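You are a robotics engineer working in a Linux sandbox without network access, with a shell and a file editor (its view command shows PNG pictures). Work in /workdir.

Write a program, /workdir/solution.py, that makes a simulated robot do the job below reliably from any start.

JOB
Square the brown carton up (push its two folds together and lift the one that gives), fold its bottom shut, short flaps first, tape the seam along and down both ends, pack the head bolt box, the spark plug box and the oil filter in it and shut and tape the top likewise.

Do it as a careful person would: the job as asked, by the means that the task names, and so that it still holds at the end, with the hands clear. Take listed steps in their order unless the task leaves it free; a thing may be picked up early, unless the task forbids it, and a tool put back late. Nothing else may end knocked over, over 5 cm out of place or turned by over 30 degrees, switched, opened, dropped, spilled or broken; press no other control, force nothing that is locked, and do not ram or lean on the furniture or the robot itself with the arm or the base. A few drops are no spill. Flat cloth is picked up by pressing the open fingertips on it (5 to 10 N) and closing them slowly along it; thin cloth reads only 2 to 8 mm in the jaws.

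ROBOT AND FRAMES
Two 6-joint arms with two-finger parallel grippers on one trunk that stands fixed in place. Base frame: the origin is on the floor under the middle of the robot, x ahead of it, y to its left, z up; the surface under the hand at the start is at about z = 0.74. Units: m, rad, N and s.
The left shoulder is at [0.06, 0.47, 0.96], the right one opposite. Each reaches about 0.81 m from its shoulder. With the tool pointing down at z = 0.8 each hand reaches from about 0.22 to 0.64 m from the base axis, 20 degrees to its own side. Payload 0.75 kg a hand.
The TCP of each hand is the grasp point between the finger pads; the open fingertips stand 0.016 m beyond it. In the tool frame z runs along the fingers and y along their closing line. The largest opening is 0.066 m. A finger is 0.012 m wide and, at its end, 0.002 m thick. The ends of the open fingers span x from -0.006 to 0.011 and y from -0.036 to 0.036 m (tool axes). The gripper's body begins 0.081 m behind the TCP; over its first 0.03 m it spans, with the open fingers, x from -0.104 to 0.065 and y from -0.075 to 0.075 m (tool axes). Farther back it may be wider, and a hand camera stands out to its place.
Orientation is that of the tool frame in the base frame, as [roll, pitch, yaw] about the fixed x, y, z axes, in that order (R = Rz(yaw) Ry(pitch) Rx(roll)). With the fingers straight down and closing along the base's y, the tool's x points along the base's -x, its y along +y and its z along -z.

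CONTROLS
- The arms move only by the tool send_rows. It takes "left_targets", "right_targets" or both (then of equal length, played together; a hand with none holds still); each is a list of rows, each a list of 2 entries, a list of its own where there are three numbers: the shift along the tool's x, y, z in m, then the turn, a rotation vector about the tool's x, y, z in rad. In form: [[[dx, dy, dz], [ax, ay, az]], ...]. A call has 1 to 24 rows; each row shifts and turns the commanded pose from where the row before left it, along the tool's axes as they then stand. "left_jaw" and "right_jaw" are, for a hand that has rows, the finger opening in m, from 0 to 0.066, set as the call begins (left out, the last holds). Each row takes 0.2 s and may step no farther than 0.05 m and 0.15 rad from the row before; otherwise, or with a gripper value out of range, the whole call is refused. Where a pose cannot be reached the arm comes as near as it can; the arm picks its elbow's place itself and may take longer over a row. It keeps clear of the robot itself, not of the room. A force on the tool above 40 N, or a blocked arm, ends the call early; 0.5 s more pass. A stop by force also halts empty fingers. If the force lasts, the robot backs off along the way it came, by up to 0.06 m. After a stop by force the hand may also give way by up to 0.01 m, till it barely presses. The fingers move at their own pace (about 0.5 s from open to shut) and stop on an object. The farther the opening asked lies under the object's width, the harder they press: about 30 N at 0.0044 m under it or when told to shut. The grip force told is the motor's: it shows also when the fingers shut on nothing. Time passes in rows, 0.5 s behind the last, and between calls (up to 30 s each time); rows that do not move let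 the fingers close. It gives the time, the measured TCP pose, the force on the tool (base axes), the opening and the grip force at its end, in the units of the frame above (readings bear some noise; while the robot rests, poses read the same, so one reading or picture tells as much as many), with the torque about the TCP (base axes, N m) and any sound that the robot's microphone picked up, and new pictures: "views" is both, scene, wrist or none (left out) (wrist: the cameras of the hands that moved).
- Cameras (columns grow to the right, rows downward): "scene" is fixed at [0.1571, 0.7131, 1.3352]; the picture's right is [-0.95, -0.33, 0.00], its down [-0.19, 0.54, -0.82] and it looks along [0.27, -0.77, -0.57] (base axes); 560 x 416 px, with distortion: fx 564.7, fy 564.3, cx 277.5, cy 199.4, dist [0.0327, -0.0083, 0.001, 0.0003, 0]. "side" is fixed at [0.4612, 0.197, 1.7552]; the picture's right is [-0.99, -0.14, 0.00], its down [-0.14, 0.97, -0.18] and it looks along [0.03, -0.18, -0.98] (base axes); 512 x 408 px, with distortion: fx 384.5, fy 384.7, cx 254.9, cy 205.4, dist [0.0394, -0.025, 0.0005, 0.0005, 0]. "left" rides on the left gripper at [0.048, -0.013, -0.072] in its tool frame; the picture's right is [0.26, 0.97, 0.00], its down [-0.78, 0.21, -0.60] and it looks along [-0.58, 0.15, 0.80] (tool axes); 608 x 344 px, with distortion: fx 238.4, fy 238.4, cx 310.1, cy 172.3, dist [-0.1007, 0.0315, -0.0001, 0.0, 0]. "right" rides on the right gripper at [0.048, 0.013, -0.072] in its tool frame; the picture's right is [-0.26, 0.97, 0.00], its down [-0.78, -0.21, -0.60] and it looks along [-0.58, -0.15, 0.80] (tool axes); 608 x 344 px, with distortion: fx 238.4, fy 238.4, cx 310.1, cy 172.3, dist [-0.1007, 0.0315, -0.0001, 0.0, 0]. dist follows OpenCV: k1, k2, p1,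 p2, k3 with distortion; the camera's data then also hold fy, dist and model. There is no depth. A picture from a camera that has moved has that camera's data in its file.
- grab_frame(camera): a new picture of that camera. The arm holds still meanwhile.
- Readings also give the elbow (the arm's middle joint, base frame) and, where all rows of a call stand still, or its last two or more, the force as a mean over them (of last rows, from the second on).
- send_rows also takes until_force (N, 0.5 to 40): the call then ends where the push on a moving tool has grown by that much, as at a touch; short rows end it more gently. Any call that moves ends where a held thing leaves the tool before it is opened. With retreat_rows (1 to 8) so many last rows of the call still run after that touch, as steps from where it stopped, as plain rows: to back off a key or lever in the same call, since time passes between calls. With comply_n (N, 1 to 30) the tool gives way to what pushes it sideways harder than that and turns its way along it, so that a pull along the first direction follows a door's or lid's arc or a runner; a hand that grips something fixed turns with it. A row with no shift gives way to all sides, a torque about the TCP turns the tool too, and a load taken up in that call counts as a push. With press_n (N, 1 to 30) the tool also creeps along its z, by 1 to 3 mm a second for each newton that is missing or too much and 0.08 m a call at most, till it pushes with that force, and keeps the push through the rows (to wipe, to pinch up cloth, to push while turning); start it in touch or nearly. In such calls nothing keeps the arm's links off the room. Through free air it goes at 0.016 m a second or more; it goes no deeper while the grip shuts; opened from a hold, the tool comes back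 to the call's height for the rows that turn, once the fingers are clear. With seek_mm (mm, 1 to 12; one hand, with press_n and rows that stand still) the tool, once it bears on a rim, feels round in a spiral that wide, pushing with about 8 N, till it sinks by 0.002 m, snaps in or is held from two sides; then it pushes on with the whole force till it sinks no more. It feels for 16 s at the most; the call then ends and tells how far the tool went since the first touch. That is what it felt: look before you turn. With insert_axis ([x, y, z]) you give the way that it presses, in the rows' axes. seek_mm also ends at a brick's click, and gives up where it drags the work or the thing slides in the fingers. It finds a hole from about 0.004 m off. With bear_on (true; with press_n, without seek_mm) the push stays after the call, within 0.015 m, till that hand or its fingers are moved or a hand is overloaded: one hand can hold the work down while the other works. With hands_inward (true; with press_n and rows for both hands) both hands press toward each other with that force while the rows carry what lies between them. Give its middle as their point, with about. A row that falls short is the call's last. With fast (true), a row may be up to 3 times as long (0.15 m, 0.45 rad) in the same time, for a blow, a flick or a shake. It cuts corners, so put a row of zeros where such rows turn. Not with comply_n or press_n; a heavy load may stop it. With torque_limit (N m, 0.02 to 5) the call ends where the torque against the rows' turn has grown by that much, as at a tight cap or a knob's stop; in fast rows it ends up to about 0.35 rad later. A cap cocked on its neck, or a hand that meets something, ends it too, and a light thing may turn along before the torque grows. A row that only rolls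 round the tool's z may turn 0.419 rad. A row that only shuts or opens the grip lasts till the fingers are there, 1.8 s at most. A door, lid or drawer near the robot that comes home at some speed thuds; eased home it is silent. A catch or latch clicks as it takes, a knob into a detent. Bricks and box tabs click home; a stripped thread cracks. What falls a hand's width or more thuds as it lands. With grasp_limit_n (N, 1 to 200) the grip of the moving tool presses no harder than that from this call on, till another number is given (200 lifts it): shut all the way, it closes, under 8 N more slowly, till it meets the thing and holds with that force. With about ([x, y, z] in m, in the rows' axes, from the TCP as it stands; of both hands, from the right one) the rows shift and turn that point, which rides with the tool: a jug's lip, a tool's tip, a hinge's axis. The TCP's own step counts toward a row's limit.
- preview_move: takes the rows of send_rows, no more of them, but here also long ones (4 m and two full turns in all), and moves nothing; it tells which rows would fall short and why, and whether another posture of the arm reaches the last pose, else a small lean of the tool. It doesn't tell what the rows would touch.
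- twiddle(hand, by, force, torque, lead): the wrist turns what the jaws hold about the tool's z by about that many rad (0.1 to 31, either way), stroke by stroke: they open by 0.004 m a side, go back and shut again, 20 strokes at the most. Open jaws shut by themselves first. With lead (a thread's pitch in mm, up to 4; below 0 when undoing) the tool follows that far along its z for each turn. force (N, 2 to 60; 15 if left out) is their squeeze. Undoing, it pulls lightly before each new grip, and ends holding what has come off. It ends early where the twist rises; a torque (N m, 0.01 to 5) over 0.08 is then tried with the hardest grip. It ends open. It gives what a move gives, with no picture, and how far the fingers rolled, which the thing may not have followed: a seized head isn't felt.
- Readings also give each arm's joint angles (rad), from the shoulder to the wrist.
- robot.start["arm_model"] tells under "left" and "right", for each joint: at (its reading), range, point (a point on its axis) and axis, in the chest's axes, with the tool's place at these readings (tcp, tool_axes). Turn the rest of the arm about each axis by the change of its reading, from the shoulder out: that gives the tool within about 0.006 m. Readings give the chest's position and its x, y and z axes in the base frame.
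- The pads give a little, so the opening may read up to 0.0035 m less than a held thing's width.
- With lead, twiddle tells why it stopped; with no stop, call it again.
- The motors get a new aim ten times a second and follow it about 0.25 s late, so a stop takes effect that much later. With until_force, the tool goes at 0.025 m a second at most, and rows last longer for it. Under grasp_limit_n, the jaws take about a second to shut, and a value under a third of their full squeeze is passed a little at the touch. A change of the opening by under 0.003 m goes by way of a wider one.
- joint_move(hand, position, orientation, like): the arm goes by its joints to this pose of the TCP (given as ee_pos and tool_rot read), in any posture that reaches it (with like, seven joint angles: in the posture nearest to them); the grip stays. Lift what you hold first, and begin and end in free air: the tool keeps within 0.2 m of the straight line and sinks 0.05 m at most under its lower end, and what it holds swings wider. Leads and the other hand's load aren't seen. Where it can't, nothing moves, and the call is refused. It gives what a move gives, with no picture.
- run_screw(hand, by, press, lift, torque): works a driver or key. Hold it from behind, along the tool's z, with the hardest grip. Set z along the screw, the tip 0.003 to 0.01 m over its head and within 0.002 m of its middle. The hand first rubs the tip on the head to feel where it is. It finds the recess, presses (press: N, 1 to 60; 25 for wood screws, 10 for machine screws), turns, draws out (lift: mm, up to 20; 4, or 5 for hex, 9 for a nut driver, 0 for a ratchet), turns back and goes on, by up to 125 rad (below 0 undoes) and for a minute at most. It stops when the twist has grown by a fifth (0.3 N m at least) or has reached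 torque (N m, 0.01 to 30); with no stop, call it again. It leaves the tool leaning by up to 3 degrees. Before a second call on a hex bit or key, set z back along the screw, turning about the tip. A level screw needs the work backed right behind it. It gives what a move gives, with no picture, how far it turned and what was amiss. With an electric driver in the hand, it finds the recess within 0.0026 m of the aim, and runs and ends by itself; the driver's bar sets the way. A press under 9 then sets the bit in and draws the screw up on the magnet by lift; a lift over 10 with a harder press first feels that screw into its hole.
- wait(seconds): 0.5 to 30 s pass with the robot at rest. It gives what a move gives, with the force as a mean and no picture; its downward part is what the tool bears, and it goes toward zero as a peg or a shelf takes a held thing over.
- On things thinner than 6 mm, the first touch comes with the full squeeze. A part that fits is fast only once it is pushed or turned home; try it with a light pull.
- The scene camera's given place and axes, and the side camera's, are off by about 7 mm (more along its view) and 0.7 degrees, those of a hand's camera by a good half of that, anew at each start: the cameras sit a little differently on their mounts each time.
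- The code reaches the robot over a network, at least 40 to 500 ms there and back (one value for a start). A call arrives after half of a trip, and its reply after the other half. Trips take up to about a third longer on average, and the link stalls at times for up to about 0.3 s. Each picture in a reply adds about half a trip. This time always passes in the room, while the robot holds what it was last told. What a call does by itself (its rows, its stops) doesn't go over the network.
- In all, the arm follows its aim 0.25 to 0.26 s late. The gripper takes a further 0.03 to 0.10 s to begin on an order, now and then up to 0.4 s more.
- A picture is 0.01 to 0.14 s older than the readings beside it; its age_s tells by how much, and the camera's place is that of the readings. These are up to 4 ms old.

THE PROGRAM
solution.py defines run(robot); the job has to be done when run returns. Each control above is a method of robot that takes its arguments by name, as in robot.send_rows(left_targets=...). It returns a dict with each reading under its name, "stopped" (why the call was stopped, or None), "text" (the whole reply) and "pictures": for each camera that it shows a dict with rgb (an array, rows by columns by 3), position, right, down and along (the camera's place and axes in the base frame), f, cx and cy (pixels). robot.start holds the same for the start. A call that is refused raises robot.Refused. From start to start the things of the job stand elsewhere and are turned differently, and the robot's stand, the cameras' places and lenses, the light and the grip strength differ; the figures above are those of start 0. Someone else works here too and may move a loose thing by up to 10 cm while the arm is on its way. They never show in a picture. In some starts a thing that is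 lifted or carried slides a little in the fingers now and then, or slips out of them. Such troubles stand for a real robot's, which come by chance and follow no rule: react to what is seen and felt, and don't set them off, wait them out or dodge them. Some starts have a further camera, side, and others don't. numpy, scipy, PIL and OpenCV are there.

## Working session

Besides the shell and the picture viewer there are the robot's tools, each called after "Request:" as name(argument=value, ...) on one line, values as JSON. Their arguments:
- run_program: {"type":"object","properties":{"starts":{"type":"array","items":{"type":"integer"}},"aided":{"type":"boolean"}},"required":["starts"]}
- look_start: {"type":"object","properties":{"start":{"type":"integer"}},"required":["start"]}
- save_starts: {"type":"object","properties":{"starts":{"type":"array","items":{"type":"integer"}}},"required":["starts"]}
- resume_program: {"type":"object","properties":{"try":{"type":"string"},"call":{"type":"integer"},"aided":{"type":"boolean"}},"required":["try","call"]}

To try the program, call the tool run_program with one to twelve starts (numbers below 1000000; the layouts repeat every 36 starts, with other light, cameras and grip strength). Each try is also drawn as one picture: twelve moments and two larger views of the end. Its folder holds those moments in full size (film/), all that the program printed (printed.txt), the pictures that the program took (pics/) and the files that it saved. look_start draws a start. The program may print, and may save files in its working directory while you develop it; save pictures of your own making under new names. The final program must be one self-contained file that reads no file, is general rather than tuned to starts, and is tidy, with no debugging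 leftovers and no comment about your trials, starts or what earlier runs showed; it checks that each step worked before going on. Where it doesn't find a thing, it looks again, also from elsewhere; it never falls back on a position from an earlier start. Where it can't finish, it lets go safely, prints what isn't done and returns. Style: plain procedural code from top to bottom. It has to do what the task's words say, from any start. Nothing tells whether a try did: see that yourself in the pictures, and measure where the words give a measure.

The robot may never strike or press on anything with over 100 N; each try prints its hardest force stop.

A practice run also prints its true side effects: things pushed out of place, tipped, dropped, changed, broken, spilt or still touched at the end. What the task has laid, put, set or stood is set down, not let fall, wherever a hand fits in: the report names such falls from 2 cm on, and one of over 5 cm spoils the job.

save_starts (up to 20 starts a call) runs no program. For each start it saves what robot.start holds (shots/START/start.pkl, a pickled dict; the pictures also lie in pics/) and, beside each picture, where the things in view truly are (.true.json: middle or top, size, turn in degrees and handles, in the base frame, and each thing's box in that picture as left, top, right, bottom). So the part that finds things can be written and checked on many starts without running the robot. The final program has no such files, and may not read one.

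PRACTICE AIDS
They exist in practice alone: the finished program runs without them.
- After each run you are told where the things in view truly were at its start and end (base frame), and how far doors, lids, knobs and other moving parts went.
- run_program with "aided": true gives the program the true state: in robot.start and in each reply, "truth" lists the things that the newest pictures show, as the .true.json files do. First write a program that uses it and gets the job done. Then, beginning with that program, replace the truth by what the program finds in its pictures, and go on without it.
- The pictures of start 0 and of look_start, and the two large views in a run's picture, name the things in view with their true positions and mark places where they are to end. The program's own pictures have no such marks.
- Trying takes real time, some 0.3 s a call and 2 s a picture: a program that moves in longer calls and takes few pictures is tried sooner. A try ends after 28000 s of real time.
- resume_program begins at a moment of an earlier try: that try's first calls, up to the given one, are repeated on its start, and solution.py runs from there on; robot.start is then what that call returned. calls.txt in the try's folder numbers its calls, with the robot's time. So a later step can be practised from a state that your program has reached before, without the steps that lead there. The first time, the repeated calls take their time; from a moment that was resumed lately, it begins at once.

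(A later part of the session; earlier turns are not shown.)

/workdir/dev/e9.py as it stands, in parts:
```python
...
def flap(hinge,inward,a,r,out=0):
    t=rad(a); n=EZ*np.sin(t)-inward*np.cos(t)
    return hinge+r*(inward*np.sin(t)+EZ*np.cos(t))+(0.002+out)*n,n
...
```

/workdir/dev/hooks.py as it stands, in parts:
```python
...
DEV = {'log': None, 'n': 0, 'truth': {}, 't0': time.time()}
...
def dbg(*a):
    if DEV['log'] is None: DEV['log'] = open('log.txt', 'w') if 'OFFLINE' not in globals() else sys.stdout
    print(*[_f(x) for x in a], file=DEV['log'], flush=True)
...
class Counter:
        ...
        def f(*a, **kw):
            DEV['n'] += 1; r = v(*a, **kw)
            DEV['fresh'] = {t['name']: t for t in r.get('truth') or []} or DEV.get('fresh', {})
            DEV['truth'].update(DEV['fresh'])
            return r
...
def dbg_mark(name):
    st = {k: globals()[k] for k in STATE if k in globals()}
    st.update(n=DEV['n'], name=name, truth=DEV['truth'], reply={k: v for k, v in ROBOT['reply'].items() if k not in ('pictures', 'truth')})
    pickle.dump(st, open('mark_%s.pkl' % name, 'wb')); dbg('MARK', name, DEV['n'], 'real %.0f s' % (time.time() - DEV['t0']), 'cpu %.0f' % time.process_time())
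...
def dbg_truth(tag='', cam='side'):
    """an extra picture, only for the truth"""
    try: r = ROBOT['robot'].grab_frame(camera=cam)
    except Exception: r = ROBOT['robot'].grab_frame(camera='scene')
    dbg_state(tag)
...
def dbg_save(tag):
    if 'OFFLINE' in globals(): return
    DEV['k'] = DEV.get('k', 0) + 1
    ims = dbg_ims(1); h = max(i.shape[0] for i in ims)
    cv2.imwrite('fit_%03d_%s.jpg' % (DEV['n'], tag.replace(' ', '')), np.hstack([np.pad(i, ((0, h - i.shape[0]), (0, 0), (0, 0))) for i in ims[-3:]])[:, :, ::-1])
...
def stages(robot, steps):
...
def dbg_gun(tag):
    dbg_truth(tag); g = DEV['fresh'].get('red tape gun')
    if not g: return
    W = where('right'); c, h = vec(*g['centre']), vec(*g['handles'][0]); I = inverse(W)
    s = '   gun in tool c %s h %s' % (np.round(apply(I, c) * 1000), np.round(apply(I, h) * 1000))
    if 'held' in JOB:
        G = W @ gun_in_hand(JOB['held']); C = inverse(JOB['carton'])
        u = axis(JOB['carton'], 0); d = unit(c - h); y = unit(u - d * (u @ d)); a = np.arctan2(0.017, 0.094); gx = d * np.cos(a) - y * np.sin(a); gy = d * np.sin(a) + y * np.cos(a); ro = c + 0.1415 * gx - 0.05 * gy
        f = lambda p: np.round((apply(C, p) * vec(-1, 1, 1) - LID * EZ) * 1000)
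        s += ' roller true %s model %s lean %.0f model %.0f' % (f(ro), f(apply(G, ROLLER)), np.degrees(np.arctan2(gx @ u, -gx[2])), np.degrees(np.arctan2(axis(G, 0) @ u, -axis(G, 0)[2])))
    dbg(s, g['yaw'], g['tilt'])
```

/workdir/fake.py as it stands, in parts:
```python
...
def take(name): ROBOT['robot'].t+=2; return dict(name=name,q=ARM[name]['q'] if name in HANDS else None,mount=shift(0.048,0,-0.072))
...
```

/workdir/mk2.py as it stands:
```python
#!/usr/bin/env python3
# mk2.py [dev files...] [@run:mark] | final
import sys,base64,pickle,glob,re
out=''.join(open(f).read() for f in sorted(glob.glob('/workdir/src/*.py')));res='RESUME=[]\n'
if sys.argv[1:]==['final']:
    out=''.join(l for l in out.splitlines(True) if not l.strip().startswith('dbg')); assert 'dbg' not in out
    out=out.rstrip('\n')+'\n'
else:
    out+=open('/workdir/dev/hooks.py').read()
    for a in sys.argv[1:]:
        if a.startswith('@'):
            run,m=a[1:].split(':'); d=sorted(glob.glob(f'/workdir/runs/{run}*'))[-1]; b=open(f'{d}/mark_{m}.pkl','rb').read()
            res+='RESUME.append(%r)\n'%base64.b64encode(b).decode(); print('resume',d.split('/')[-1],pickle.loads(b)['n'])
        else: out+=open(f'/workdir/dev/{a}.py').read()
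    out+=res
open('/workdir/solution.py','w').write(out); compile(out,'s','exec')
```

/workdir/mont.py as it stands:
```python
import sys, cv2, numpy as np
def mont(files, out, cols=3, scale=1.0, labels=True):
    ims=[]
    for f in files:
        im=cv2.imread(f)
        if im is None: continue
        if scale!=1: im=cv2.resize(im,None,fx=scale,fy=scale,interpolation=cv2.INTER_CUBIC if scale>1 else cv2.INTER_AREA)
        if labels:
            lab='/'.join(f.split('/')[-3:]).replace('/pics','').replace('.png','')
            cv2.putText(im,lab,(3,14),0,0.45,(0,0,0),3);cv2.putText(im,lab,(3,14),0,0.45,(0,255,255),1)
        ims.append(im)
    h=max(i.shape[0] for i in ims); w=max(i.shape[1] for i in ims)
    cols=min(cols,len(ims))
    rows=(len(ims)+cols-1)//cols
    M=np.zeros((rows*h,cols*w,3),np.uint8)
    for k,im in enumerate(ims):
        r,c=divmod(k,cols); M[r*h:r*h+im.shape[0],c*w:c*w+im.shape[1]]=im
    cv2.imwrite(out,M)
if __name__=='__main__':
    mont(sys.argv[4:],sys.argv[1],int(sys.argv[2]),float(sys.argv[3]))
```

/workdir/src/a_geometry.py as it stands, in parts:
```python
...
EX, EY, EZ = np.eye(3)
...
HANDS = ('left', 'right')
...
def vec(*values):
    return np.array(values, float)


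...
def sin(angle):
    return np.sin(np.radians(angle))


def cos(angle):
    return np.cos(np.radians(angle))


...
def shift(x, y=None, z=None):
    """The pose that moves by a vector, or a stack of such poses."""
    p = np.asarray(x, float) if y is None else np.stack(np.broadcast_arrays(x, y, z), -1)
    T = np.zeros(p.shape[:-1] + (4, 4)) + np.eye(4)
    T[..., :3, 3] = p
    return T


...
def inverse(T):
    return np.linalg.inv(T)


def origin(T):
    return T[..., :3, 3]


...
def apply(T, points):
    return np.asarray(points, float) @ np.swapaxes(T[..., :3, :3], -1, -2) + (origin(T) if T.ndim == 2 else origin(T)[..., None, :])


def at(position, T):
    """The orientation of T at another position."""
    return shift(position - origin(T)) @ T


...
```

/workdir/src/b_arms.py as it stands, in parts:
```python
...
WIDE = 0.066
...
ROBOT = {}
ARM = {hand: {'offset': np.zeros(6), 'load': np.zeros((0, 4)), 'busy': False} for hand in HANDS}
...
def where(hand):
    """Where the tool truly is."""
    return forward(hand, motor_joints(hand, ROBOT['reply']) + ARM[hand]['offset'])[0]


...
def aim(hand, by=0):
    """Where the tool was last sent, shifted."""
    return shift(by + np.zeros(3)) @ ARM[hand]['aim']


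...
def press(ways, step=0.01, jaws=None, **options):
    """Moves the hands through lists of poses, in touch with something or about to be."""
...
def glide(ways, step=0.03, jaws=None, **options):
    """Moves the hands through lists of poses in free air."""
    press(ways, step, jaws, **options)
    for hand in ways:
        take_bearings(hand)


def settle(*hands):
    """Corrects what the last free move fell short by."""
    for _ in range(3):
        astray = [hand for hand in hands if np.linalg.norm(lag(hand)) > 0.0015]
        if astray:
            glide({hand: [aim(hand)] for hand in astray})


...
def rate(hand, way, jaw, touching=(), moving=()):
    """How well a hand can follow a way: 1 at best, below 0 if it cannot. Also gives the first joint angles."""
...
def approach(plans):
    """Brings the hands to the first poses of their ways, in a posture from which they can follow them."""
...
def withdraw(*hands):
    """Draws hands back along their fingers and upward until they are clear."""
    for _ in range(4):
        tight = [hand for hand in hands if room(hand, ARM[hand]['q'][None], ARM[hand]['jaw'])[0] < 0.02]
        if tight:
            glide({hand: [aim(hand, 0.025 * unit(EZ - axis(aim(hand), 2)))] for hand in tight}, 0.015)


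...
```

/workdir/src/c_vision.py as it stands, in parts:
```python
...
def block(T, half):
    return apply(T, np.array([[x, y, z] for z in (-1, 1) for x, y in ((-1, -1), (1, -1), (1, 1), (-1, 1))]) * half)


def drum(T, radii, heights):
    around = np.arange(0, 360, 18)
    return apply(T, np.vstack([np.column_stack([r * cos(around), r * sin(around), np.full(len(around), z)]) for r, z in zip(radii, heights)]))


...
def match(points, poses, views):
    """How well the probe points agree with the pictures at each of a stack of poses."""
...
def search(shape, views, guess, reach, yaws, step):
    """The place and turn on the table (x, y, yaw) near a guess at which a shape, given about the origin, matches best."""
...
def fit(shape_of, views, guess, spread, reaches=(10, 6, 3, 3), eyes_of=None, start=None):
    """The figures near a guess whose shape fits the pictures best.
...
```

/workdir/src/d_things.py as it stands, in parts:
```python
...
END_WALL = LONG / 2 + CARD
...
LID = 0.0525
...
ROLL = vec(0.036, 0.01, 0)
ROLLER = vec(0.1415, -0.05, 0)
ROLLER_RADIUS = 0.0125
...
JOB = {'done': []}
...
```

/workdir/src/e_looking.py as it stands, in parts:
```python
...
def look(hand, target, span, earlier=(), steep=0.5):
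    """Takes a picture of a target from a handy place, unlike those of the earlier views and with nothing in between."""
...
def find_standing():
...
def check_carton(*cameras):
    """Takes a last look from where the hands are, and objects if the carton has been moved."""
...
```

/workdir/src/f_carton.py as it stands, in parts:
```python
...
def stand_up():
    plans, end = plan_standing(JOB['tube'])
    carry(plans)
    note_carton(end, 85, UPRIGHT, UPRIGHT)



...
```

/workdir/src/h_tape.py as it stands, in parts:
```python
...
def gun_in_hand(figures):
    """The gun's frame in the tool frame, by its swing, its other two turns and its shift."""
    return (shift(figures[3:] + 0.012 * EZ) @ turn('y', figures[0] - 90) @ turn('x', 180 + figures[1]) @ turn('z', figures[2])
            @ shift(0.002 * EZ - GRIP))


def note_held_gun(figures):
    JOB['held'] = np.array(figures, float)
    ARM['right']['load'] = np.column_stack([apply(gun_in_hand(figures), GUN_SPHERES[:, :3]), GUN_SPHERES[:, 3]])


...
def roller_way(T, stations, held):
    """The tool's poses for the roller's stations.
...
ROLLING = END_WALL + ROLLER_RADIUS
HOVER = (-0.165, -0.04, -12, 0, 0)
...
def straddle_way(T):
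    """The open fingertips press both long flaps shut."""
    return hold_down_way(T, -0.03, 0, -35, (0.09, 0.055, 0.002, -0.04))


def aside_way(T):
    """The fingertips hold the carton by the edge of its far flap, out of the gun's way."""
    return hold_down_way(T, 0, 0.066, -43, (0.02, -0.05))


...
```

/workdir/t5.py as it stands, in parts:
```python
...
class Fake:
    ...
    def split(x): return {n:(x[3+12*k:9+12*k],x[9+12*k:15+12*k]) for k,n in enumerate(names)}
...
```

```bash
cd /workdir; cat >> src/h_tape.py <<'E'


def held_gun_shape(figures):
    T = where('right') @ gun_in_hand(figures)
    return [('red', block(T @ shift(-0.0885, -0.017, 0.001), vec(0.0645, 0.0105, 0.0155))),
            ('orange', drum(T @ shift(ROLL), (0.052, 0.052), (-0.022, 0.026)))]


def measure_held_gun(*views):
    """Sees how the gun hangs in the fingers."""
    views = [*views, take('scene'), take('right')]
    results = []
    for swing_by in (0, 14, -14, 28, -28):
        if max((share for _, _, share in results), default=0) < 0.55:
            results.append(fit(held_gun_shape, views, JOB['held'] + vec(swing_by, 0, 0, 0, 0, 0), (10, 3, 2, 0.008, 0.001, 0.008), (30, 16, 8, 4, 3)))
    figures, doubt, share = max(results, key=lambda result: result[2])
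    dbg('HELD', figures * vec(1, 1, 1, 1000, 1000, 1000), doubt * vec(1, 1, 1, 1000, 1000, 1000), share, len(results)); dbg_save('held')
    if share < 0.4:
        raise RuntimeError('the gun is not seen in the fingers')
    note_held_gun(figures)


def roller_place():
    """How far the roller is past the carton's middle, beside its seam and over its lid."""
    return apply(inverse(JOB['carton']) @ where('right') @ gun_in_hand(JOB['held']), ROLLER) * vec(-1, 1, 1) - LID * EZ


def roll(*stations, step=0.005):
    """Takes the roller through stations and steers it toward the seam. Says whether the tape was heard."""
    text = press({'right': roller_way(JOB['carton'] @ shift(0, JOB['steer'], 0), stations, JOB['held'])}, step)
    JOB['steer'] = np.clip(JOB['steer'] - 0.5 * roller_place()[1], -0.025, 0.025)
    dbg_gun(np.array(stations[-1]) * vec(1000, 1000, 1, 1, 1))
    return any(line.startswith('heard') and ('rip' in line or 'snap' in line) for line in text.split('\n'))


def hold_flaps_shut():
    T = JOB['carton']
    way = straddle_way(T)
    mark, q = rate('left', np.concatenate([way[:3], aside_way(T)[:1]]), WIDE, (), ('carton',))
    approach({'left': {'mark': mark, 'q': q, 'jaw': WIDE, 'choice': ()}})
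    ARM['left']['busy'] = True
    glide({'left': way[1:2]}, 0.02)
    check_carton('left')
    press({'left': way[2:]}, 0.008)
    dbg_truth('straddled')


def tape_near_end():
    """Rolls up the near end wall, pushing harder until the tape comes, and over the edge."""
    for push in (3.5, 4.5, 5.5, 6.5):
        roll((-ROLLING - 0.004, -0.065, -12, 0, 0), step=0.01)
        if roll((-ROLLING, -0.065, -12, push, 0), (-ROLLING, -0.052, -12, push, -0.5)):
            break
    else:
        raise RuntimeError('the tape does not stick to the near end')
    push += 0.5
    roll((-ROLLING, -0.025, -12, push, -1))
    roll((-ROLLING, -0.008, -12, push, -0.5))
    roll((-ROLLING, 0, -12, push - 1, 0))
    roll((-ROLLING + 0.005, 0.008, -8, 2, 2))
    roll((-END_WALL, ROLLER_RADIUS, -4, 1, push))
    roll((-0.06, ROLLER_RADIUS, 10, 1, push))
    return push


def tape_top(bear):
    """Rolls along the seam, while the left hand makes way and holds the carton by its far flap."""
    aside = aside_way(JOB['carton'])
    press({'left': [at(origin(aim('left')) * vec(1, 1, 0) + origin(aside[0]) * EZ, aim('left')), aside[0]]}, 0.012, {'left': 0.03})
    press({'left': aside[1:]}, 0.008)
    for along, lean in ((-0.03, 20), (0, 30), (0.035, 36), (0.07, 41), (0.1, 45)):
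        roll((along, ROLLER_RADIUS, lean, 1, bear), step=0.008)


def tape_far_end():
    for along in np.arange(0.11, 0.16, 0.007):
        roll((along, ROLLER_RADIUS, 50, 1, 2.5))
        if roller_place()[0] > ROLLING:
            break
    roll((0.14, -0.01, 58, 0, 0))
    along, height = vec(0.14, -0.01) + vec(0.135, -0.02) - roller_place()[::2]
    for push in np.arange(0, 6, 0.7):
        if roll((along - 0.008, height, 58, -push, 0)):
            break
    for deeper in (0.012, 0.024, 0.036, 0.048):
        roll((along - 0.008, height - deeper, 58, -push - 1, 0))
    roll((0.16, -0.05, 58, 0, 0), step=0.008)
    roll((0.155, 0.02, 45, 0, 0), step=0.015)
    roll((0.13, 0.08, 25, 0, 0), step=0.015)


def lay_tape():
    gun = where('right') @ gun_in_hand(JOB['held'])
    measure_held_gun(look('left', apply(gun, ROLL), 0.3, steep=0.1))
    JOB['steer'] = 0
    glide({'right': roller_way(JOB['carton'], [HOVER], JOB['held'])}, 0.01)
    settle('right')
    hold_flaps_shut()
    tape_top(tape_near_end())
    tape_far_end()
    glide({'left': [aside_way(JOB['carton'])[0], shift(0.08 * EZ) @ aside_way(JOB['carton'])[0]]}, 0.012)
    ARM['left']['busy'] = False
E
cat > dev/r2.py <<'E'
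def tapeviews():
    C=JOB['carton']
    look('left',apply(C,vec(-0.114,0,0.03)),0.25,steep=0); look('left',apply(C,vec(0,0,0.05)),0.25,steep=1); take('scene')
def run(robot): stages(robot,[('survey',survey),('square',square_up),('stand',lambda:(stand_up(),withdraw(*HANDS),find_standing())),('shorts',fold_short_flaps),('longs',fold_long_flaps),('gun',take_gun),('tape',lay_tape),('tapeviews',tapeviews)])
E
cat > tl.sh <<'E'
#!/bin/bash
# compact tape log of the newest (or given) run
d=$(ls -d /workdir/runs/$1* | tail -1); echo $d
python3 - $d <<'P'
import sys,re
tag='';heard='';F=''
for l in open(sys.argv[1]+'/log.txt'):
    l=l.rstrip()
    if l.startswith('  .'):
        m=re.search(r'heard: ([a-z, ]*)',l); heard+=(m.group(1).replace('rip','r').replace(', ','') if m else ''); F=' '.join(re.findall(r'[lr](?= \[)|F\[[^]]*\]|g[\d.]+',l)); F=re.sub(r' +',' ',F)
        if 'stopped' in l: print(l[-120:])
    elif l.startswith('## '):
        m=re.match(r'## (\[.*?\]|\S+) \((.*?)\) (\S+) .*',l); tag=re.sub(r' +',' ',m.group(1)).replace('. ',' ') if m else l[:30]; c=(m.group(2)[:-6]+' '+m.group(3)+' '+' '.join(re.findall(r'[bf][BT]=\d\d+',l))) if m else ''
        if not tag.startswith('['): print(tag,c)
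    elif 'gun in tool' in l:
        m=re.search(r'roller true (\[.*?\]) model (\[.*?\]) lean (\S+) model (\S+)',l); f=lambda s:re.sub(r' +',' ',s.replace('.',''))
        if m: print('%-26s true %-15s model %-15s lean %s/%s %-4s %s | %s'%(tag,f(m.group(1)),f(m.group(2)),m.group(3),m.group(4),heard,F,c)); heard=''
    elif not l.startswith(('  File','    ','Traceback')): print(l[:170])
P
E
chmod +x tl.sh; ./mk2.py r2 @068:gun
```

```text
resume 068_start0 218
```

Request:
resume_program(try="068_start0", call=218, aided=true)

```text
start 0: the program ran to its end; ended at 450 s after 27 calls; force stops 0; side effects: parts carton back bottom is still touched; parts carton front bottom is still touched; tape gun is still touched; picture: runs/069_start0/film.png
truly, at the start (base frame, m): brown carton middle [0.434, -0.055, 0.742], turned -100.0 degrees; head bolt box middle [0.543, 0.262, 0.763], turned -105.0 degrees; brown carton inside top [0.39, -0.047, 0.818], turned -100.0 degrees; spark plug box middle [0.465, 0.282, 0.761], turned -105.0 degrees; oil filter middle [0.389, 0.302, 0.775], turned -105.0 degrees; order board middle [0.46, 0.283, 0.749], turned -105.0 degrees; brown carton back bottom flap middle [0.321, -0.187, 0.751], turned to 0.0 degrees (shut 90.0, open 0.0); brown carton front bottom flap middle [0.346, -0.039, 0.742], turned to 0.0 degrees (shut 90.0, open 0.0); brown carton left bottom flap middle [0.356, -0.005, 0.748], turned to 0.0 degrees (shut 90.0, open 0.0); brown carton back wall middle [0.408, -0.202, 0.751], turned to 178.0 degrees (shut 90.0, open 0.0); brown carton left wall middle [0.44, -0.02, 0.748], turned to 2.0 degrees (shut 90.0, open 0.0); brown carton back top flap middle [0.496, -0.217, 0.751], turned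 to 0.0 degrees (shut 90.0, open 0.0); brown carton left top flap middle [0.524, -0.035, 0.748], turned to 0.0 degrees (shut 90.0, open 0.0); brown carton front top flap middle [0.521, -0.07, 0.742], turned to 0.0 degrees (shut 90.0, open 0.0)
truly, at the end (base frame, m): brown carton middle [0.336, -0.206, 0.866], turned -40.0 degrees; head bolt box middle [0.543, 0.262, 0.763], turned -105.0 degrees; brown carton inside top [0.386, -0.148, 0.911], turned -40.0 degrees; spark plug box middle [0.465, 0.282, 0.761], turned -105.0 degrees; oil filter middle [0.389, 0.302, 0.775], turned -105.0 degrees; brown carton back bottom flap middle [0.416, -0.123, 0.917], turned to 90.4 degrees (shut 90.0, open 0.0); brown carton left bottom flap middle [0.331, -0.103, 0.908], turned to 97.4 degrees (shut 90.0, open 0.0); brown carton front bottom flap middle [0.361, -0.177, 0.917], turned to 90.5 degrees (shut 90.0, open 0.0); brown carton back wall middle [0.44, -0.094, 0.866], turned to 92.6 degrees (shut 90.0, open 0.0); brown carton left wall middle [0.303, -0.078, 0.866], turned to 87.4 degrees (shut 90.0, open 0.0); brown carton right bottom flap middle [0.446, -0.197, 0.91], turned to 95.3 degrees (shut 90.0, open 0.0); red tape gun middle [0.52, -0.296, 0.978], turned -176.0 degrees; brown carton right wall middle [0.474, -0.222, 0.866], turned to 87.4 degrees (shut 90.0, open 0.0); brown carton left top flap middle [0.303, -0.078, 0.781], turned to -0.0 degrees (shut 90.0, open 0.0); brown carton back top flap middle [0.44, -0.094, 0.778], turned to 0.9 degrees (shut 90.0, open 0.0); leaflet middle [0.766, -0.135, 0.873], turned -88.0 degrees
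truly, parts that move: brown carton back bottom flap turns from 90 (shut) to 0 (open) degrees: 0 at the start, 0 to 90.5 on the way, 90.4 at the end; brown carton front bottom flap turns from 90 (shut) to 0 (open) degrees: 0 at the start, 0 to 90.5 on the way, 90.5 at the end; brown carton left bottom flap turns from 90 (shut) to 0 (open) degrees: 0 at the start, 0 to 161.9 on the way, 97.4 at the end; brown carton back wall turns from 90 (shut) to 0 (open) degrees: 178 at the start, 88.7 to 178 on the way, 92.6 at the end; brown carton left wall turns from 90 (shut) to 0 (open) degrees: 2 at the start, 2 to 91.3 on the way, 87.4 at the end; brown carton back top flap turns from 90 (shut) to 0 (open) degrees: 0 at the start, 0 to 3.8 on the way, 0.9 at the end; brown carton left top flap turns from 90 (shut) to 0 (open) degrees: 0 at the start, 0 to 0 on the way, -0 at the end; brown carton front top flap turns from 90 (shut) to 0 (open) degrees: 0 at the start, -2 to 1.1 on the way, 0.4 at the end
 f(); dbg_mark(n)
    ~^^
  File "solution.py", line 1677, in lay_tape
    tape_top(tape_near_end())
             ~~~~~~~~~~~~~^^
  File "solution.py", line 1633, in tape_near_end
    raise RuntimeError('the tape does not stick to the near end')
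RuntimeError: the tape does not stick to the near end
```

```bash
cd /workdir; ./tl.sh
```

```text
/workdir/runs/069_start0
HELD [35.6    1.452 -0.385 -2.922 -1.396 -1.436] [0.221 0.275 0.074 0.267 0.076 0.176] 0.7654 1
approach {left:(0.7628 ())}
CHECK [1.183 1.226 0.551] share 0.5848
straddled 0.336 -0.207 -40 bB=90 fB=90
[-130.5 -65 -12 0 0 ]      true [-124 -2 -70]   model [-128 -0 -68]   lean -12/-12      r F[19 2 1] g21.7 | 0.336 -0.207 -40 bB=90 fB=90
[-126.5 -52 -12 3.5 -0.5]  true [-120 -5 -55]   model [-102 -6 -43]   lean -11/-18      r F[-11 -6 -12] g22.9 | 0.336 -0.207 -40 bB=90 fB=90
[-130.5 -65 -12 0 0 ]      true [-126 4 -72]    model [-128 3 -66]    lean -11/-12      r F[18 2 1] g21.7 | 0.336 -0.207 -40 bB=90 fB=90
[-126.5 -52 -12 4.5 -0.5]  true [-122 -11 -59]  model [-89 -5 -39]    lean -10/-20      r F[-11 -5 -12] g25.1 | 0.336 -0.207 -40 bB=90 fB=90
[-130.5 -65 -12 0 0 ]      true [-127 3 -76]    model [-128 3 -67]    lean -11/-13      r F[18 2 2] g21.7 | 0.336 -0.207 -40 bB=90 fB=90
[-126.5 -52 -12 5.5 -0.5]  true [-120 -20 -65]  model [-75 -4 -34]    lean -10/-23      r F[-12 -6 -12] g27.6 | 0.336 -0.206 -40 bB=90 fB=90
[-130.5 -65 -12 0 0 ]      true [-126 9 -82]    model [-128 5 -68]    lean -11/-12      r F[18 2 1] g21.7 | 0.336 -0.206 -40 bB=90 fB=90
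[-126.5 -52 -12 6.5 -0.5]  true [-117 -33 -71]  model [-62 -4 -30]    lean -10/-25      r F[-12 -5 -13] g29.1 | 0.336 -0.206 -40 bB=90 fB=90
RuntimeError: the tape does not stick to the near end
```

```bash
cd /workdir; cat > dev/x1.py <<'E'
def held():
    gun = where('right') @ gun_in_hand(JOB['held'])
    measure_held_gun(look('left', apply(gun, ROLL), 0.3, steep=0.1))
    JOB['steer'] = 0
    glide({'right': roller_way(JOB['carton'], [HOVER], JOB['held'])}, 0.01)
    settle('right')
    hold_flaps_shut()
def probe():
    for lean,push in ((-12,2.5),(-12,3.5),(-21,1.5),(-21,2.5),(-21,3.5),(-28,2.5),(-28,3.5)):
        roll((-ROLLING - 0.008, -0.065, lean, 0, 0), step=0.01)
        a=roll((-ROLLING, -0.065, lean, push, 0))
        for z in (-0.052,-0.04,-0.028): a|=roll((-ROLLING, z, lean, push, -1))
        dbg('grip',ROBOT['reply']['right_gripper_force'])
        if a: break
        roll((-ROLLING - 0.008, -0.03, lean, 0, 0), step=0.01)
def run(robot): stages(robot,[('gun',take_gun),('held',held),('probe',probe)])
E
python3 - <<'E'
p='/workdir/dev/hooks.py'; s=open(p).read()
s=s.replace("""        f = lambda p:""","""        if 'gauge' not in JOB and 'brown carton left wall' in DEV['truth']:
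            t = DEV['truth']['brown carton']; b = t['yaw'] + DEV['truth']['brown carton left wall']['now']
            JOB['gauge'] = (origin(JOB['carton']) - vec(*t['centre']) - 0.077 * vec(cos(b), sin(b), 0)) * vec(1, 1, 0)
        ro = ro + JOB.get('gauge', 0)
        f = lambda p:""")
open(p,'w').write(s)
E
./mk2.py x1 @068:gun
```

```text
resume 068_start0 218
```

Request:
resume_program(try="068_start0", call=218, aided=true)

```text
start 0: the program ran to its end; ended at 439 s after 21 calls; force stops 0; side effects: parts carton back bottom is still touched; parts carton front bottom is still touched; tape gun is still touched; picture: runs/070_start0/film.png
truly, at the start (base frame, m): brown carton middle [0.434, -0.055, 0.742], turned -100.0 degrees; head bolt box middle [0.543, 0.262, 0.763], turned -105.0 degrees; brown carton inside top [0.39, -0.047, 0.818], turned -100.0 degrees; spark plug box middle [0.465, 0.282, 0.761], turned -105.0 degrees; oil filter middle [0.389, 0.302, 0.775], turned -105.0 degrees; order board middle [0.46, 0.283, 0.749], turned -105.0 degrees; brown carton back bottom flap middle [0.321, -0.187, 0.751], turned to 0.0 degrees (shut 90.0, open 0.0); brown carton front bottom flap middle [0.346, -0.039, 0.742], turned to 0.0 degrees (shut 90.0, open 0.0); brown carton left bottom flap middle [0.356, -0.005, 0.748], turned to 0.0 degrees (shut 90.0, open 0.0); brown carton back wall middle [0.408, -0.202, 0.751], turned to 178.0 degrees (shut 90.0, open 0.0); brown carton left wall middle [0.44, -0.02, 0.748], turned to 2.0 degrees (shut 90.0, open 0.0); brown carton back top flap middle [0.496, -0.217, 0.751], turned to 0.0 degrees (shut 90.0, open 0.0); brown carton left top flap middle [0.524, -0.035, 0.748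], turned to 0.0 degrees (shut 90.0, open 0.0); brown carton front top flap middle [0.521, -0.07, 0.742], turned to 0.0 degrees (shut 90.0, open 0.0)
truly, at the end (base frame, m): brown carton middle [0.336, -0.207, 0.866], turned -40.0 degrees; head bolt box middle [0.543, 0.262, 0.763], turned -105.0 degrees; brown carton inside top [0.386, -0.148, 0.911], turned -40.0 degrees; spark plug box middle [0.465, 0.282, 0.761], turned -105.0 degrees; oil filter middle [0.389, 0.302, 0.775], turned -105.0 degrees; brown carton left bottom flap middle [0.331, -0.104, 0.908], turned to 97.4 degrees (shut 90.0, open 0.0); brown carton front bottom flap middle [0.361, -0.178, 0.917], turned to 90.5 degrees (shut 90.0, open 0.0); brown carton back bottom flap middle [0.416, -0.123, 0.917], turned to 90.4 degrees (shut 90.0, open 0.0); brown carton left wall middle [0.303, -0.078, 0.866], turned to 87.4 degrees (shut 90.0, open 0.0); brown carton back wall middle [0.44, -0.094, 0.866], turned to 92.6 degrees (shut 90.0, open 0.0); brown carton right bottom flap middle [0.445, -0.197, 0.91], turned to 95.3 degrees (shut 90.0, open 0.0); red tape gun middle [0.541, -0.284, 1.02], turned 137.0 degrees; brown carton right wall middle [0.473, -0.223, 0.866], turned to 87.4 degrees (shut 90.0, open 0.0); brown carton left top flap middle [0.303, -0.078, 0.781], turned to -0.0 degrees (shut 90.0, open 0.0); brown carton back top flap middle [0.44, -0.094, 0.778], turned to 0.7 degrees (shut 90.0, open 0.0); leaflet middle [0.766, -0.135, 0.873], turned -88.0 degrees
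truly, parts that move: brown carton back bottom flap turns from 90 (shut) to 0 (open) degrees: 0 at the start, 0 to 90.4 on the way, 90.4 at the end; brown carton front bottom flap turns from 90 (shut) to 0 (open) degrees: 0 at the start, 0 to 90.5 on the way, 90.5 at the end; brown carton left bottom flap turns from 90 (shut) to 0 (open) degrees: 0 at the start, 0 to 97.4 on the way, 97.4 at the end; brown carton back wall turns from 90 (shut) to 0 (open) degrees: 178 at the start, 92.6 to 178 on the way, 92.6 at the end; brown carton left wall turns from 90 (shut) to 0 (open) degrees: 2 at the start, 2 to 87.4 on the way, 87.4 at the end; brown carton back top flap turns from 90 (shut) to 0 (open) degrees: 0 at the start, 0 to 0.7 on the way, 0.7 at the end; brown carton left top flap turns from 90 (shut) to 0 (open) degrees: 0 at the start, 0 to 0 on the way, -0 at the end; brown carton front top flap turns from 90 (shut) to 0 (open) degrees: 0 at the start, 0 to 0.8 on the way, 0.6 at the end
```

```bash
cd /workdir; ./tl.sh | cut -d'|' -f1
```

```text
/workdir/runs/070_start0
HELD [35.603  1.458 -0.39  -3.257 -1.688 -1.379] [0.22  0.277 0.076 0.266 0.077 0.172] 0.7643 1
approach {left:(0.7628 ())}
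CHECK [1.102 1.605 0.423] share 0.5824
straddled 0.336 -0.207 -40 bB=90 fB=90
MARK held 229 real 27 s cpu 1
[-134.5 -65 -12 0 0 ]      true [-134 -4 -68]   model [-135 -1 -67]   lean -12/-12      r F[18 2 2] g21.7 
[-126.5 -65 -12 2.5 0 ]    true [-127 -4 -69]   model [-105 -3 -58]   lean -10/-16      r F[18 0 -1] g22.6 
[-126.5 -52 -12 2.5 -1 ]   true [-128 -3 -52]   model [-105 -3 -41]   lean -11/-17 r    r F[-13 -5 -12] g22.6 
[-126.5 -40 -12 2.5 -1 ]   true [-127 -2 -41]   model [-105 -0 -30]   lean -11/-17      r F[-13 -5 -13] g22.6 
[-126.5 -28 -12 2.5 -1 ]   true [-127 1 -28]    model [-105 0 -17]    lean -11/-17 r    r F[-13 -5 -13] g22.6 
grip 30.5
MARK probe 239 real 50 s cpu 1
```

```bash
cd /workdir; python3 - <<'E'
p='/workdir/src/h_tape.py'; s=open(p).read()
a=s.index('def tape_near_end'); b=s.index('def tape_top')
s=s[:a]+'''def tape_near_end():
    """Rolls up the near end wall, pushing harder until the tape comes, and over the edge."""
    for push in (2.6, 3.3, 4.2, None):
        if push is None:
            raise RuntimeError('the tape does not stick to the near end')
        roll((-ROLLING - 0.008, -0.068, -12, 0, 0), step=0.01)
        if roll((-ROLLING, -0.068, -12, push, 0), (-ROLLING, -0.03, -12, push, -1)):
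            break
        roll((-ROLLING - 0.008, -0.03, -12, 0, 0), step=0.01)
    roll((-ROLLING, -0.01, -12, push, -1))
    roll((-ROLLING, -0.002, -12, push, 0))
    roll((-ROLLING + 0.002, 0.005, -10, push - 0.5, 1))
    roll((-ROLLING + 0.006, 0.01, -8, push - 1, 2))
    roll((-END_WALL, ROLLER_RADIUS, -4, 1, 3))
    roll((-0.09, ROLLER_RADIUS, 3, 1, 3.5))
    roll((-0.06, ROLLER_RADIUS, 10, 1, 3.5))
    return 3.5


'''+s[b:]
s=s.replace('''    for push in np.arange(0, 6, 0.7):
        if roll((along - 0.008, height, 58, -push, 0)):
            break
    for deeper in (0.012, 0.024, 0.036, 0.048):
        roll((along - 0.008, height - deeper, 58, -push - 1, 0))
''','''    for push in (0, 1, 2, 3):
        roll((along - 0.008, height, 58, -push, 0))
    for deeper in (0.012, 0.024, 0.036, 0.048):
        roll((along - 0.008, height - deeper, 58, -push, 0))
''')
open(p,'w').write(s)
E
cat > dev/x1.py <<'E'
def rest():
    tape_top(tape_near_end())
    dbg_mark('top')
    tape_far_end()
    glide({'left': [aside_way(JOB['carton'])[0], shift(0.08 * EZ) @ aside_way(JOB['carton'])[0]]}, 0.012)
    ARM['left']['busy'] = False
def tapeviews():
    C=JOB['carton']
    look('left',apply(C,vec(-0.114,0,0.03)),0.25,steep=0); look('left',apply(C,vec(0,0,0.05)),0.25,steep=1); take('scene')
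def run(robot): stages(robot,[('held',0),('tape',rest),('tapeviews',tapeviews)])
E
./mk2.py x1 @070:held; grep -n "^229\|^ *229" runs/070_start0/calls.txt | cut -c1-100; head -3 runs/070_start0/calls.txt | cut -c1-100
```

```text
resume 070_start0 229
229:229 432.4 s grab_frame
1 2.4 s send_rows
2 5.8 s send_rows
3 5.8 s grab_frame
```

Request:
resume_program(try="070_start0", call=229, aided=true)

```text
start 0: the program ran to its end; ended at 500 s after 62 calls; force stops 0; side effects: tape gun is still touched; picture: runs/071_start0/film.png
truly, at the start (base frame, m): brown carton middle [0.434, -0.055, 0.742], turned -100.0 degrees; head bolt box middle [0.543, 0.262, 0.763], turned -105.0 degrees; brown carton inside top [0.39, -0.047, 0.818], turned -100.0 degrees; spark plug box middle [0.465, 0.282, 0.761], turned -105.0 degrees; oil filter middle [0.389, 0.302, 0.775], turned -105.0 degrees; order board middle [0.46, 0.283, 0.749], turned -105.0 degrees; brown carton back bottom flap middle [0.321, -0.187, 0.751], turned to 0.0 degrees (shut 90.0, open 0.0); brown carton front bottom flap middle [0.346, -0.039, 0.742], turned to 0.0 degrees (shut 90.0, open 0.0); brown carton left bottom flap middle [0.356, -0.005, 0.748], turned to 0.0 degrees (shut 90.0, open 0.0); brown carton back wall middle [0.408, -0.202, 0.751], turned to 178.0 degrees (shut 90.0, open 0.0); brown carton left wall middle [0.44, -0.02, 0.748], turned to 2.0 degrees (shut 90.0, open 0.0); brown carton back top flap middle [0.496, -0.217, 0.751], turned to 0.0 degrees (shut 90.0, open 0.0); brown carton left top flap middle [0.524, -0.035, 0.748], turned to 0.0 degrees (shut 90.0, open 0.0); brown carton front top flap middle [0.521, -0.07, 0.742], turned to 0.0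 degrees (shut 90.0, open 0.0)
truly, at the end (base frame, m): head bolt box middle [0.543, 0.262, 0.763], turned -105.0 degrees; brown carton inside top [0.386, -0.148, 0.911], turned -40.0 degrees; spark plug box middle [0.465, 0.282, 0.761], turned -105.0 degrees; oil filter middle [0.389, 0.302, 0.775], turned -105.0 degrees; red tape gun middle [0.26, -0.048, 1.14], turned -34.0 degrees; brown carton left bottom flap middle [0.331, -0.104, 0.908], turned to 97.4 degrees (shut 90.0, open 0.0); brown carton left wall middle [0.303, -0.078, 0.866], turned to 87.5 degrees (shut 90.0, open 0.0); brown carton front bottom flap middle [0.361, -0.178, 0.917], turned to 90.4 degrees (shut 90.0, open 0.0); brown carton back bottom flap middle [0.416, -0.123, 0.917], turned to 90.4 degrees (shut 90.0, open 0.0); brown carton right bottom flap middle [0.446, -0.197, 0.91], turned to 95.2 degrees (shut 90.0, open 0.0); brown carton back wall middle [0.44, -0.094, 0.866], turned to 92.5 degrees (shut 90.0, open 0.0)
truly, parts that move: brown carton back bottom flap turns from 90 (shut) to 0 (open) degrees: 0 at the start, 0 to 90.5 on the way, 90.4 at the end; brown carton front bottom flap turns from 90 (shut) to 0 (open) degrees: 0 at the start, 0 to 90.5 on the way, 90.4 at the end; brown carton left bottom flap turns from 90 (shut) to 0 (open) degrees: 0 at the start, 0 to 97.4 on the way, 97.4 at the end; brown carton back wall turns from 90 (shut) to 0 (open) degrees: 178 at the start, 92.5 to 178 on the way, 92.5 at the end; brown carton left wall turns from 90 (shut) to 0 (open) degrees: 2 at the start, 2 to 87.5 on the way, 87.5 at the end; brown carton back top flap turns from 90 (shut) to 0 (open) degrees: 0 at the start, 0 to 0.7 on the way, 0.7 at the end; brown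 carton left top flap turns from 90 (shut) to 0 (open) degrees: 0 at the start, 0 to 0 on the way, -0 at the end; brown carton front top flap turns from 90 (shut) to 0 (open) degrees: 0 at the start, 0 to 0.8 on the way, 0.5 at the end
```

```bash
cd /workdir; ./tl.sh | sed 's/ bB=.*//'
```

```text
/workdir/runs/071_start0
[-134.5 -68 -12 0 0 ]      true [-133 -3 -71]   model [-133 1 -69]    lean -12/-12      r F[18 2 1] g21.7 | 0.336 -0.207 -40
[-126.5 -30 -12 2.6 -1 ]   true [-126 -7 -31]   model [-104 -5 -20]   lean -11/-17 r    r F[-13 -4 -12] g22.6 | 0.336 -0.207 -40
[-126.5 -10 -12 2.6 -1 ]   true [-126 -3 -10]   model [-104 -2 1]     lean -11/-17 r    r F[-14 -5 -15] g22.9 | 0.336 -0.207 -40
[-126.5 -2 -12 2.6 0 ]     true [-125 -2 -4]    model [-104 -1 7]     lean -11/-17      r F[-15 -6 -14] g22.9 | 0.336 -0.207 -40
[-124.5 5 -10 2.1 1 ]      true [-126 -1 -3]    model [-104 2 7]      lean -8/-14      r F[20 1 6] g22.6 | 0.336 -0.207 -40
[-120.5 10 -8 1.6 2 ]      true [-125 1 0]      model [-107 3 8]      lean -6/-10      r F[19 2 6] g22.6 | 0.336 -0.207 -40
[-114 12.5 -4 1 3 ]        true [-125 -1 -0]    model [-108 1 6]      lean 0/-5      r F[16 3 6] g22.3 | 0.336 -0.207 -40
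[-90 12.5 3 1 3.5]         true [-121 1 4]      model [-98 -1 8]      lean 10/4 r    r F[16 2 6] g22.6 | 0.336 -0.207 -40
[-60 12.5 10 1 3.5]        true [-42 -1 11]     model [-45 6 15]      lean 8/8 r    r F[10 6 8] g21.7 | 0.336 -0.207 -40
[-30 12.5 20 1 3.5]        true [-8 -6 11]      model [-10 2 15]      lean 17/17 rr   r F[6 5 8] g21.7 | 0.336 -0.207 -40
[ 0 12.5 30 1 3.5]         true [10 -5 12]      model [18 4 12]       lean 30/27 r    r F[-2 -8 -1] g21.7 | 0.336 -0.207 -40
[35 12.5 36 1 3.5]         true [40 -6 12]      model [55 1 7]        lean 37/33 r    r F[ 0 -12 -3] g22.3 | 0.336 -0.207 -40
[70 12.5 41 1 3.5]         true [70 -4 12]      model [90 0 2]        lean 44/38 rr   r F[ 1 -12 -3] g22.6 | 0.336 -0.207 -40
[100 12.5 45 1 3.5]        true [99 -4 12]      model [119 1 0]       lean 48/41 r    r F[ 3 -15 -2] g22.6 | 0.336 -0.207 -40
MARK top 259 real 115 s cpu 1
[110 12.5 50 1 2.5]        true [111 -8 12]     model [128 0 -1]      lean 53/47      r F[ 3 -15 -4] g22.9 | 0.336 -0.207 -40
[140 -10 58 0 0.]          true [152 -1 -35]    model [142 -4 -16]    lean 56/60      r F[ 6 -20 -8] g22.3 | 0.336 -0.207 -40
[125.148 -13.661 58 0 0 ]  true [136 2 -37]     model [126 -1 -19]    lean 57/60      r F[-4 22 -3] g22.3 | 0.336 -0.207 -40
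[125.148 -13.661 58 -1 0 ] true [128 -0 -33]    model [119 -2 -15]    lean 58/62      r F[-4 23 -4] g22.3 | 0.336 -0.207 -40
[125.148 -13.661 58 -2 0 ] true [127 -0 -32]    model [115 -0 -9]     lean 58/62 r    r F[-7 24 -4] g22.6 | 0.336 -0.207 -40
[125.148 -13.661 58 -3 0 ] true [127 -2 -32]    model [112 -1 -6]     lean 58/63      r F[-9 26 -2] g23.2 | 0.336 -0.207 -40
[125.148 -25.661 58 -3 0 ] true [128 -2 -41]    model [112 3 -14]     lean 58/64 r    r F[-7 8 2] g23.2 | 0.336 -0.207 -40
[125.148 -37.661 58 -3 0 ] true [126 -2 -51]    model [112 2 -25]     lean 58/63      r F[-6 9 2] g23.2 | 0.336 -0.207 -40
[125.148 -49.661 58 -3 0 ] true [126 -4 -63]    model [112 1 -37]     lean 58/63      r F[-6 8 2] g23.2 | 0.336 -0.207 -40
[125.148 -61.661 58 -3 0 ] true [127 -1 -77]    model [112 1 -50]     lean 57/63      r F[-5 8 2] g23.2 | 0.336 -0.207 -40
[160 -50 58 0 0.]          true [173 -5 -81]    model [158 -1 -57]    lean 55/60      r F[ 7 -22 -6] g22.9 | 0.336 -0.207 -40
[155 20 45 0 0.]           true [179 -12 -8]    model [158 -4 13]     lean 42/47      r F[ 0 0 -10] g22.9 | 0.336 -0.207 -40
[130 80 25 0 0.]           true [159 -1 65]     model [135 -3 76]     lean 22/27 snap r F[-1 2 -8] g22.6 | 0.336 -0.207 -40
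MARK tape 286 real 180 s cpu 1
MARK tapeviews 291 real 195 s cpu 1
```

```bash
cd /workdir; python3 mont.py v/a.png 2 1 $(ls runs/071_start0/pics/*.png | tail -4)
```

```text
(no output)
```

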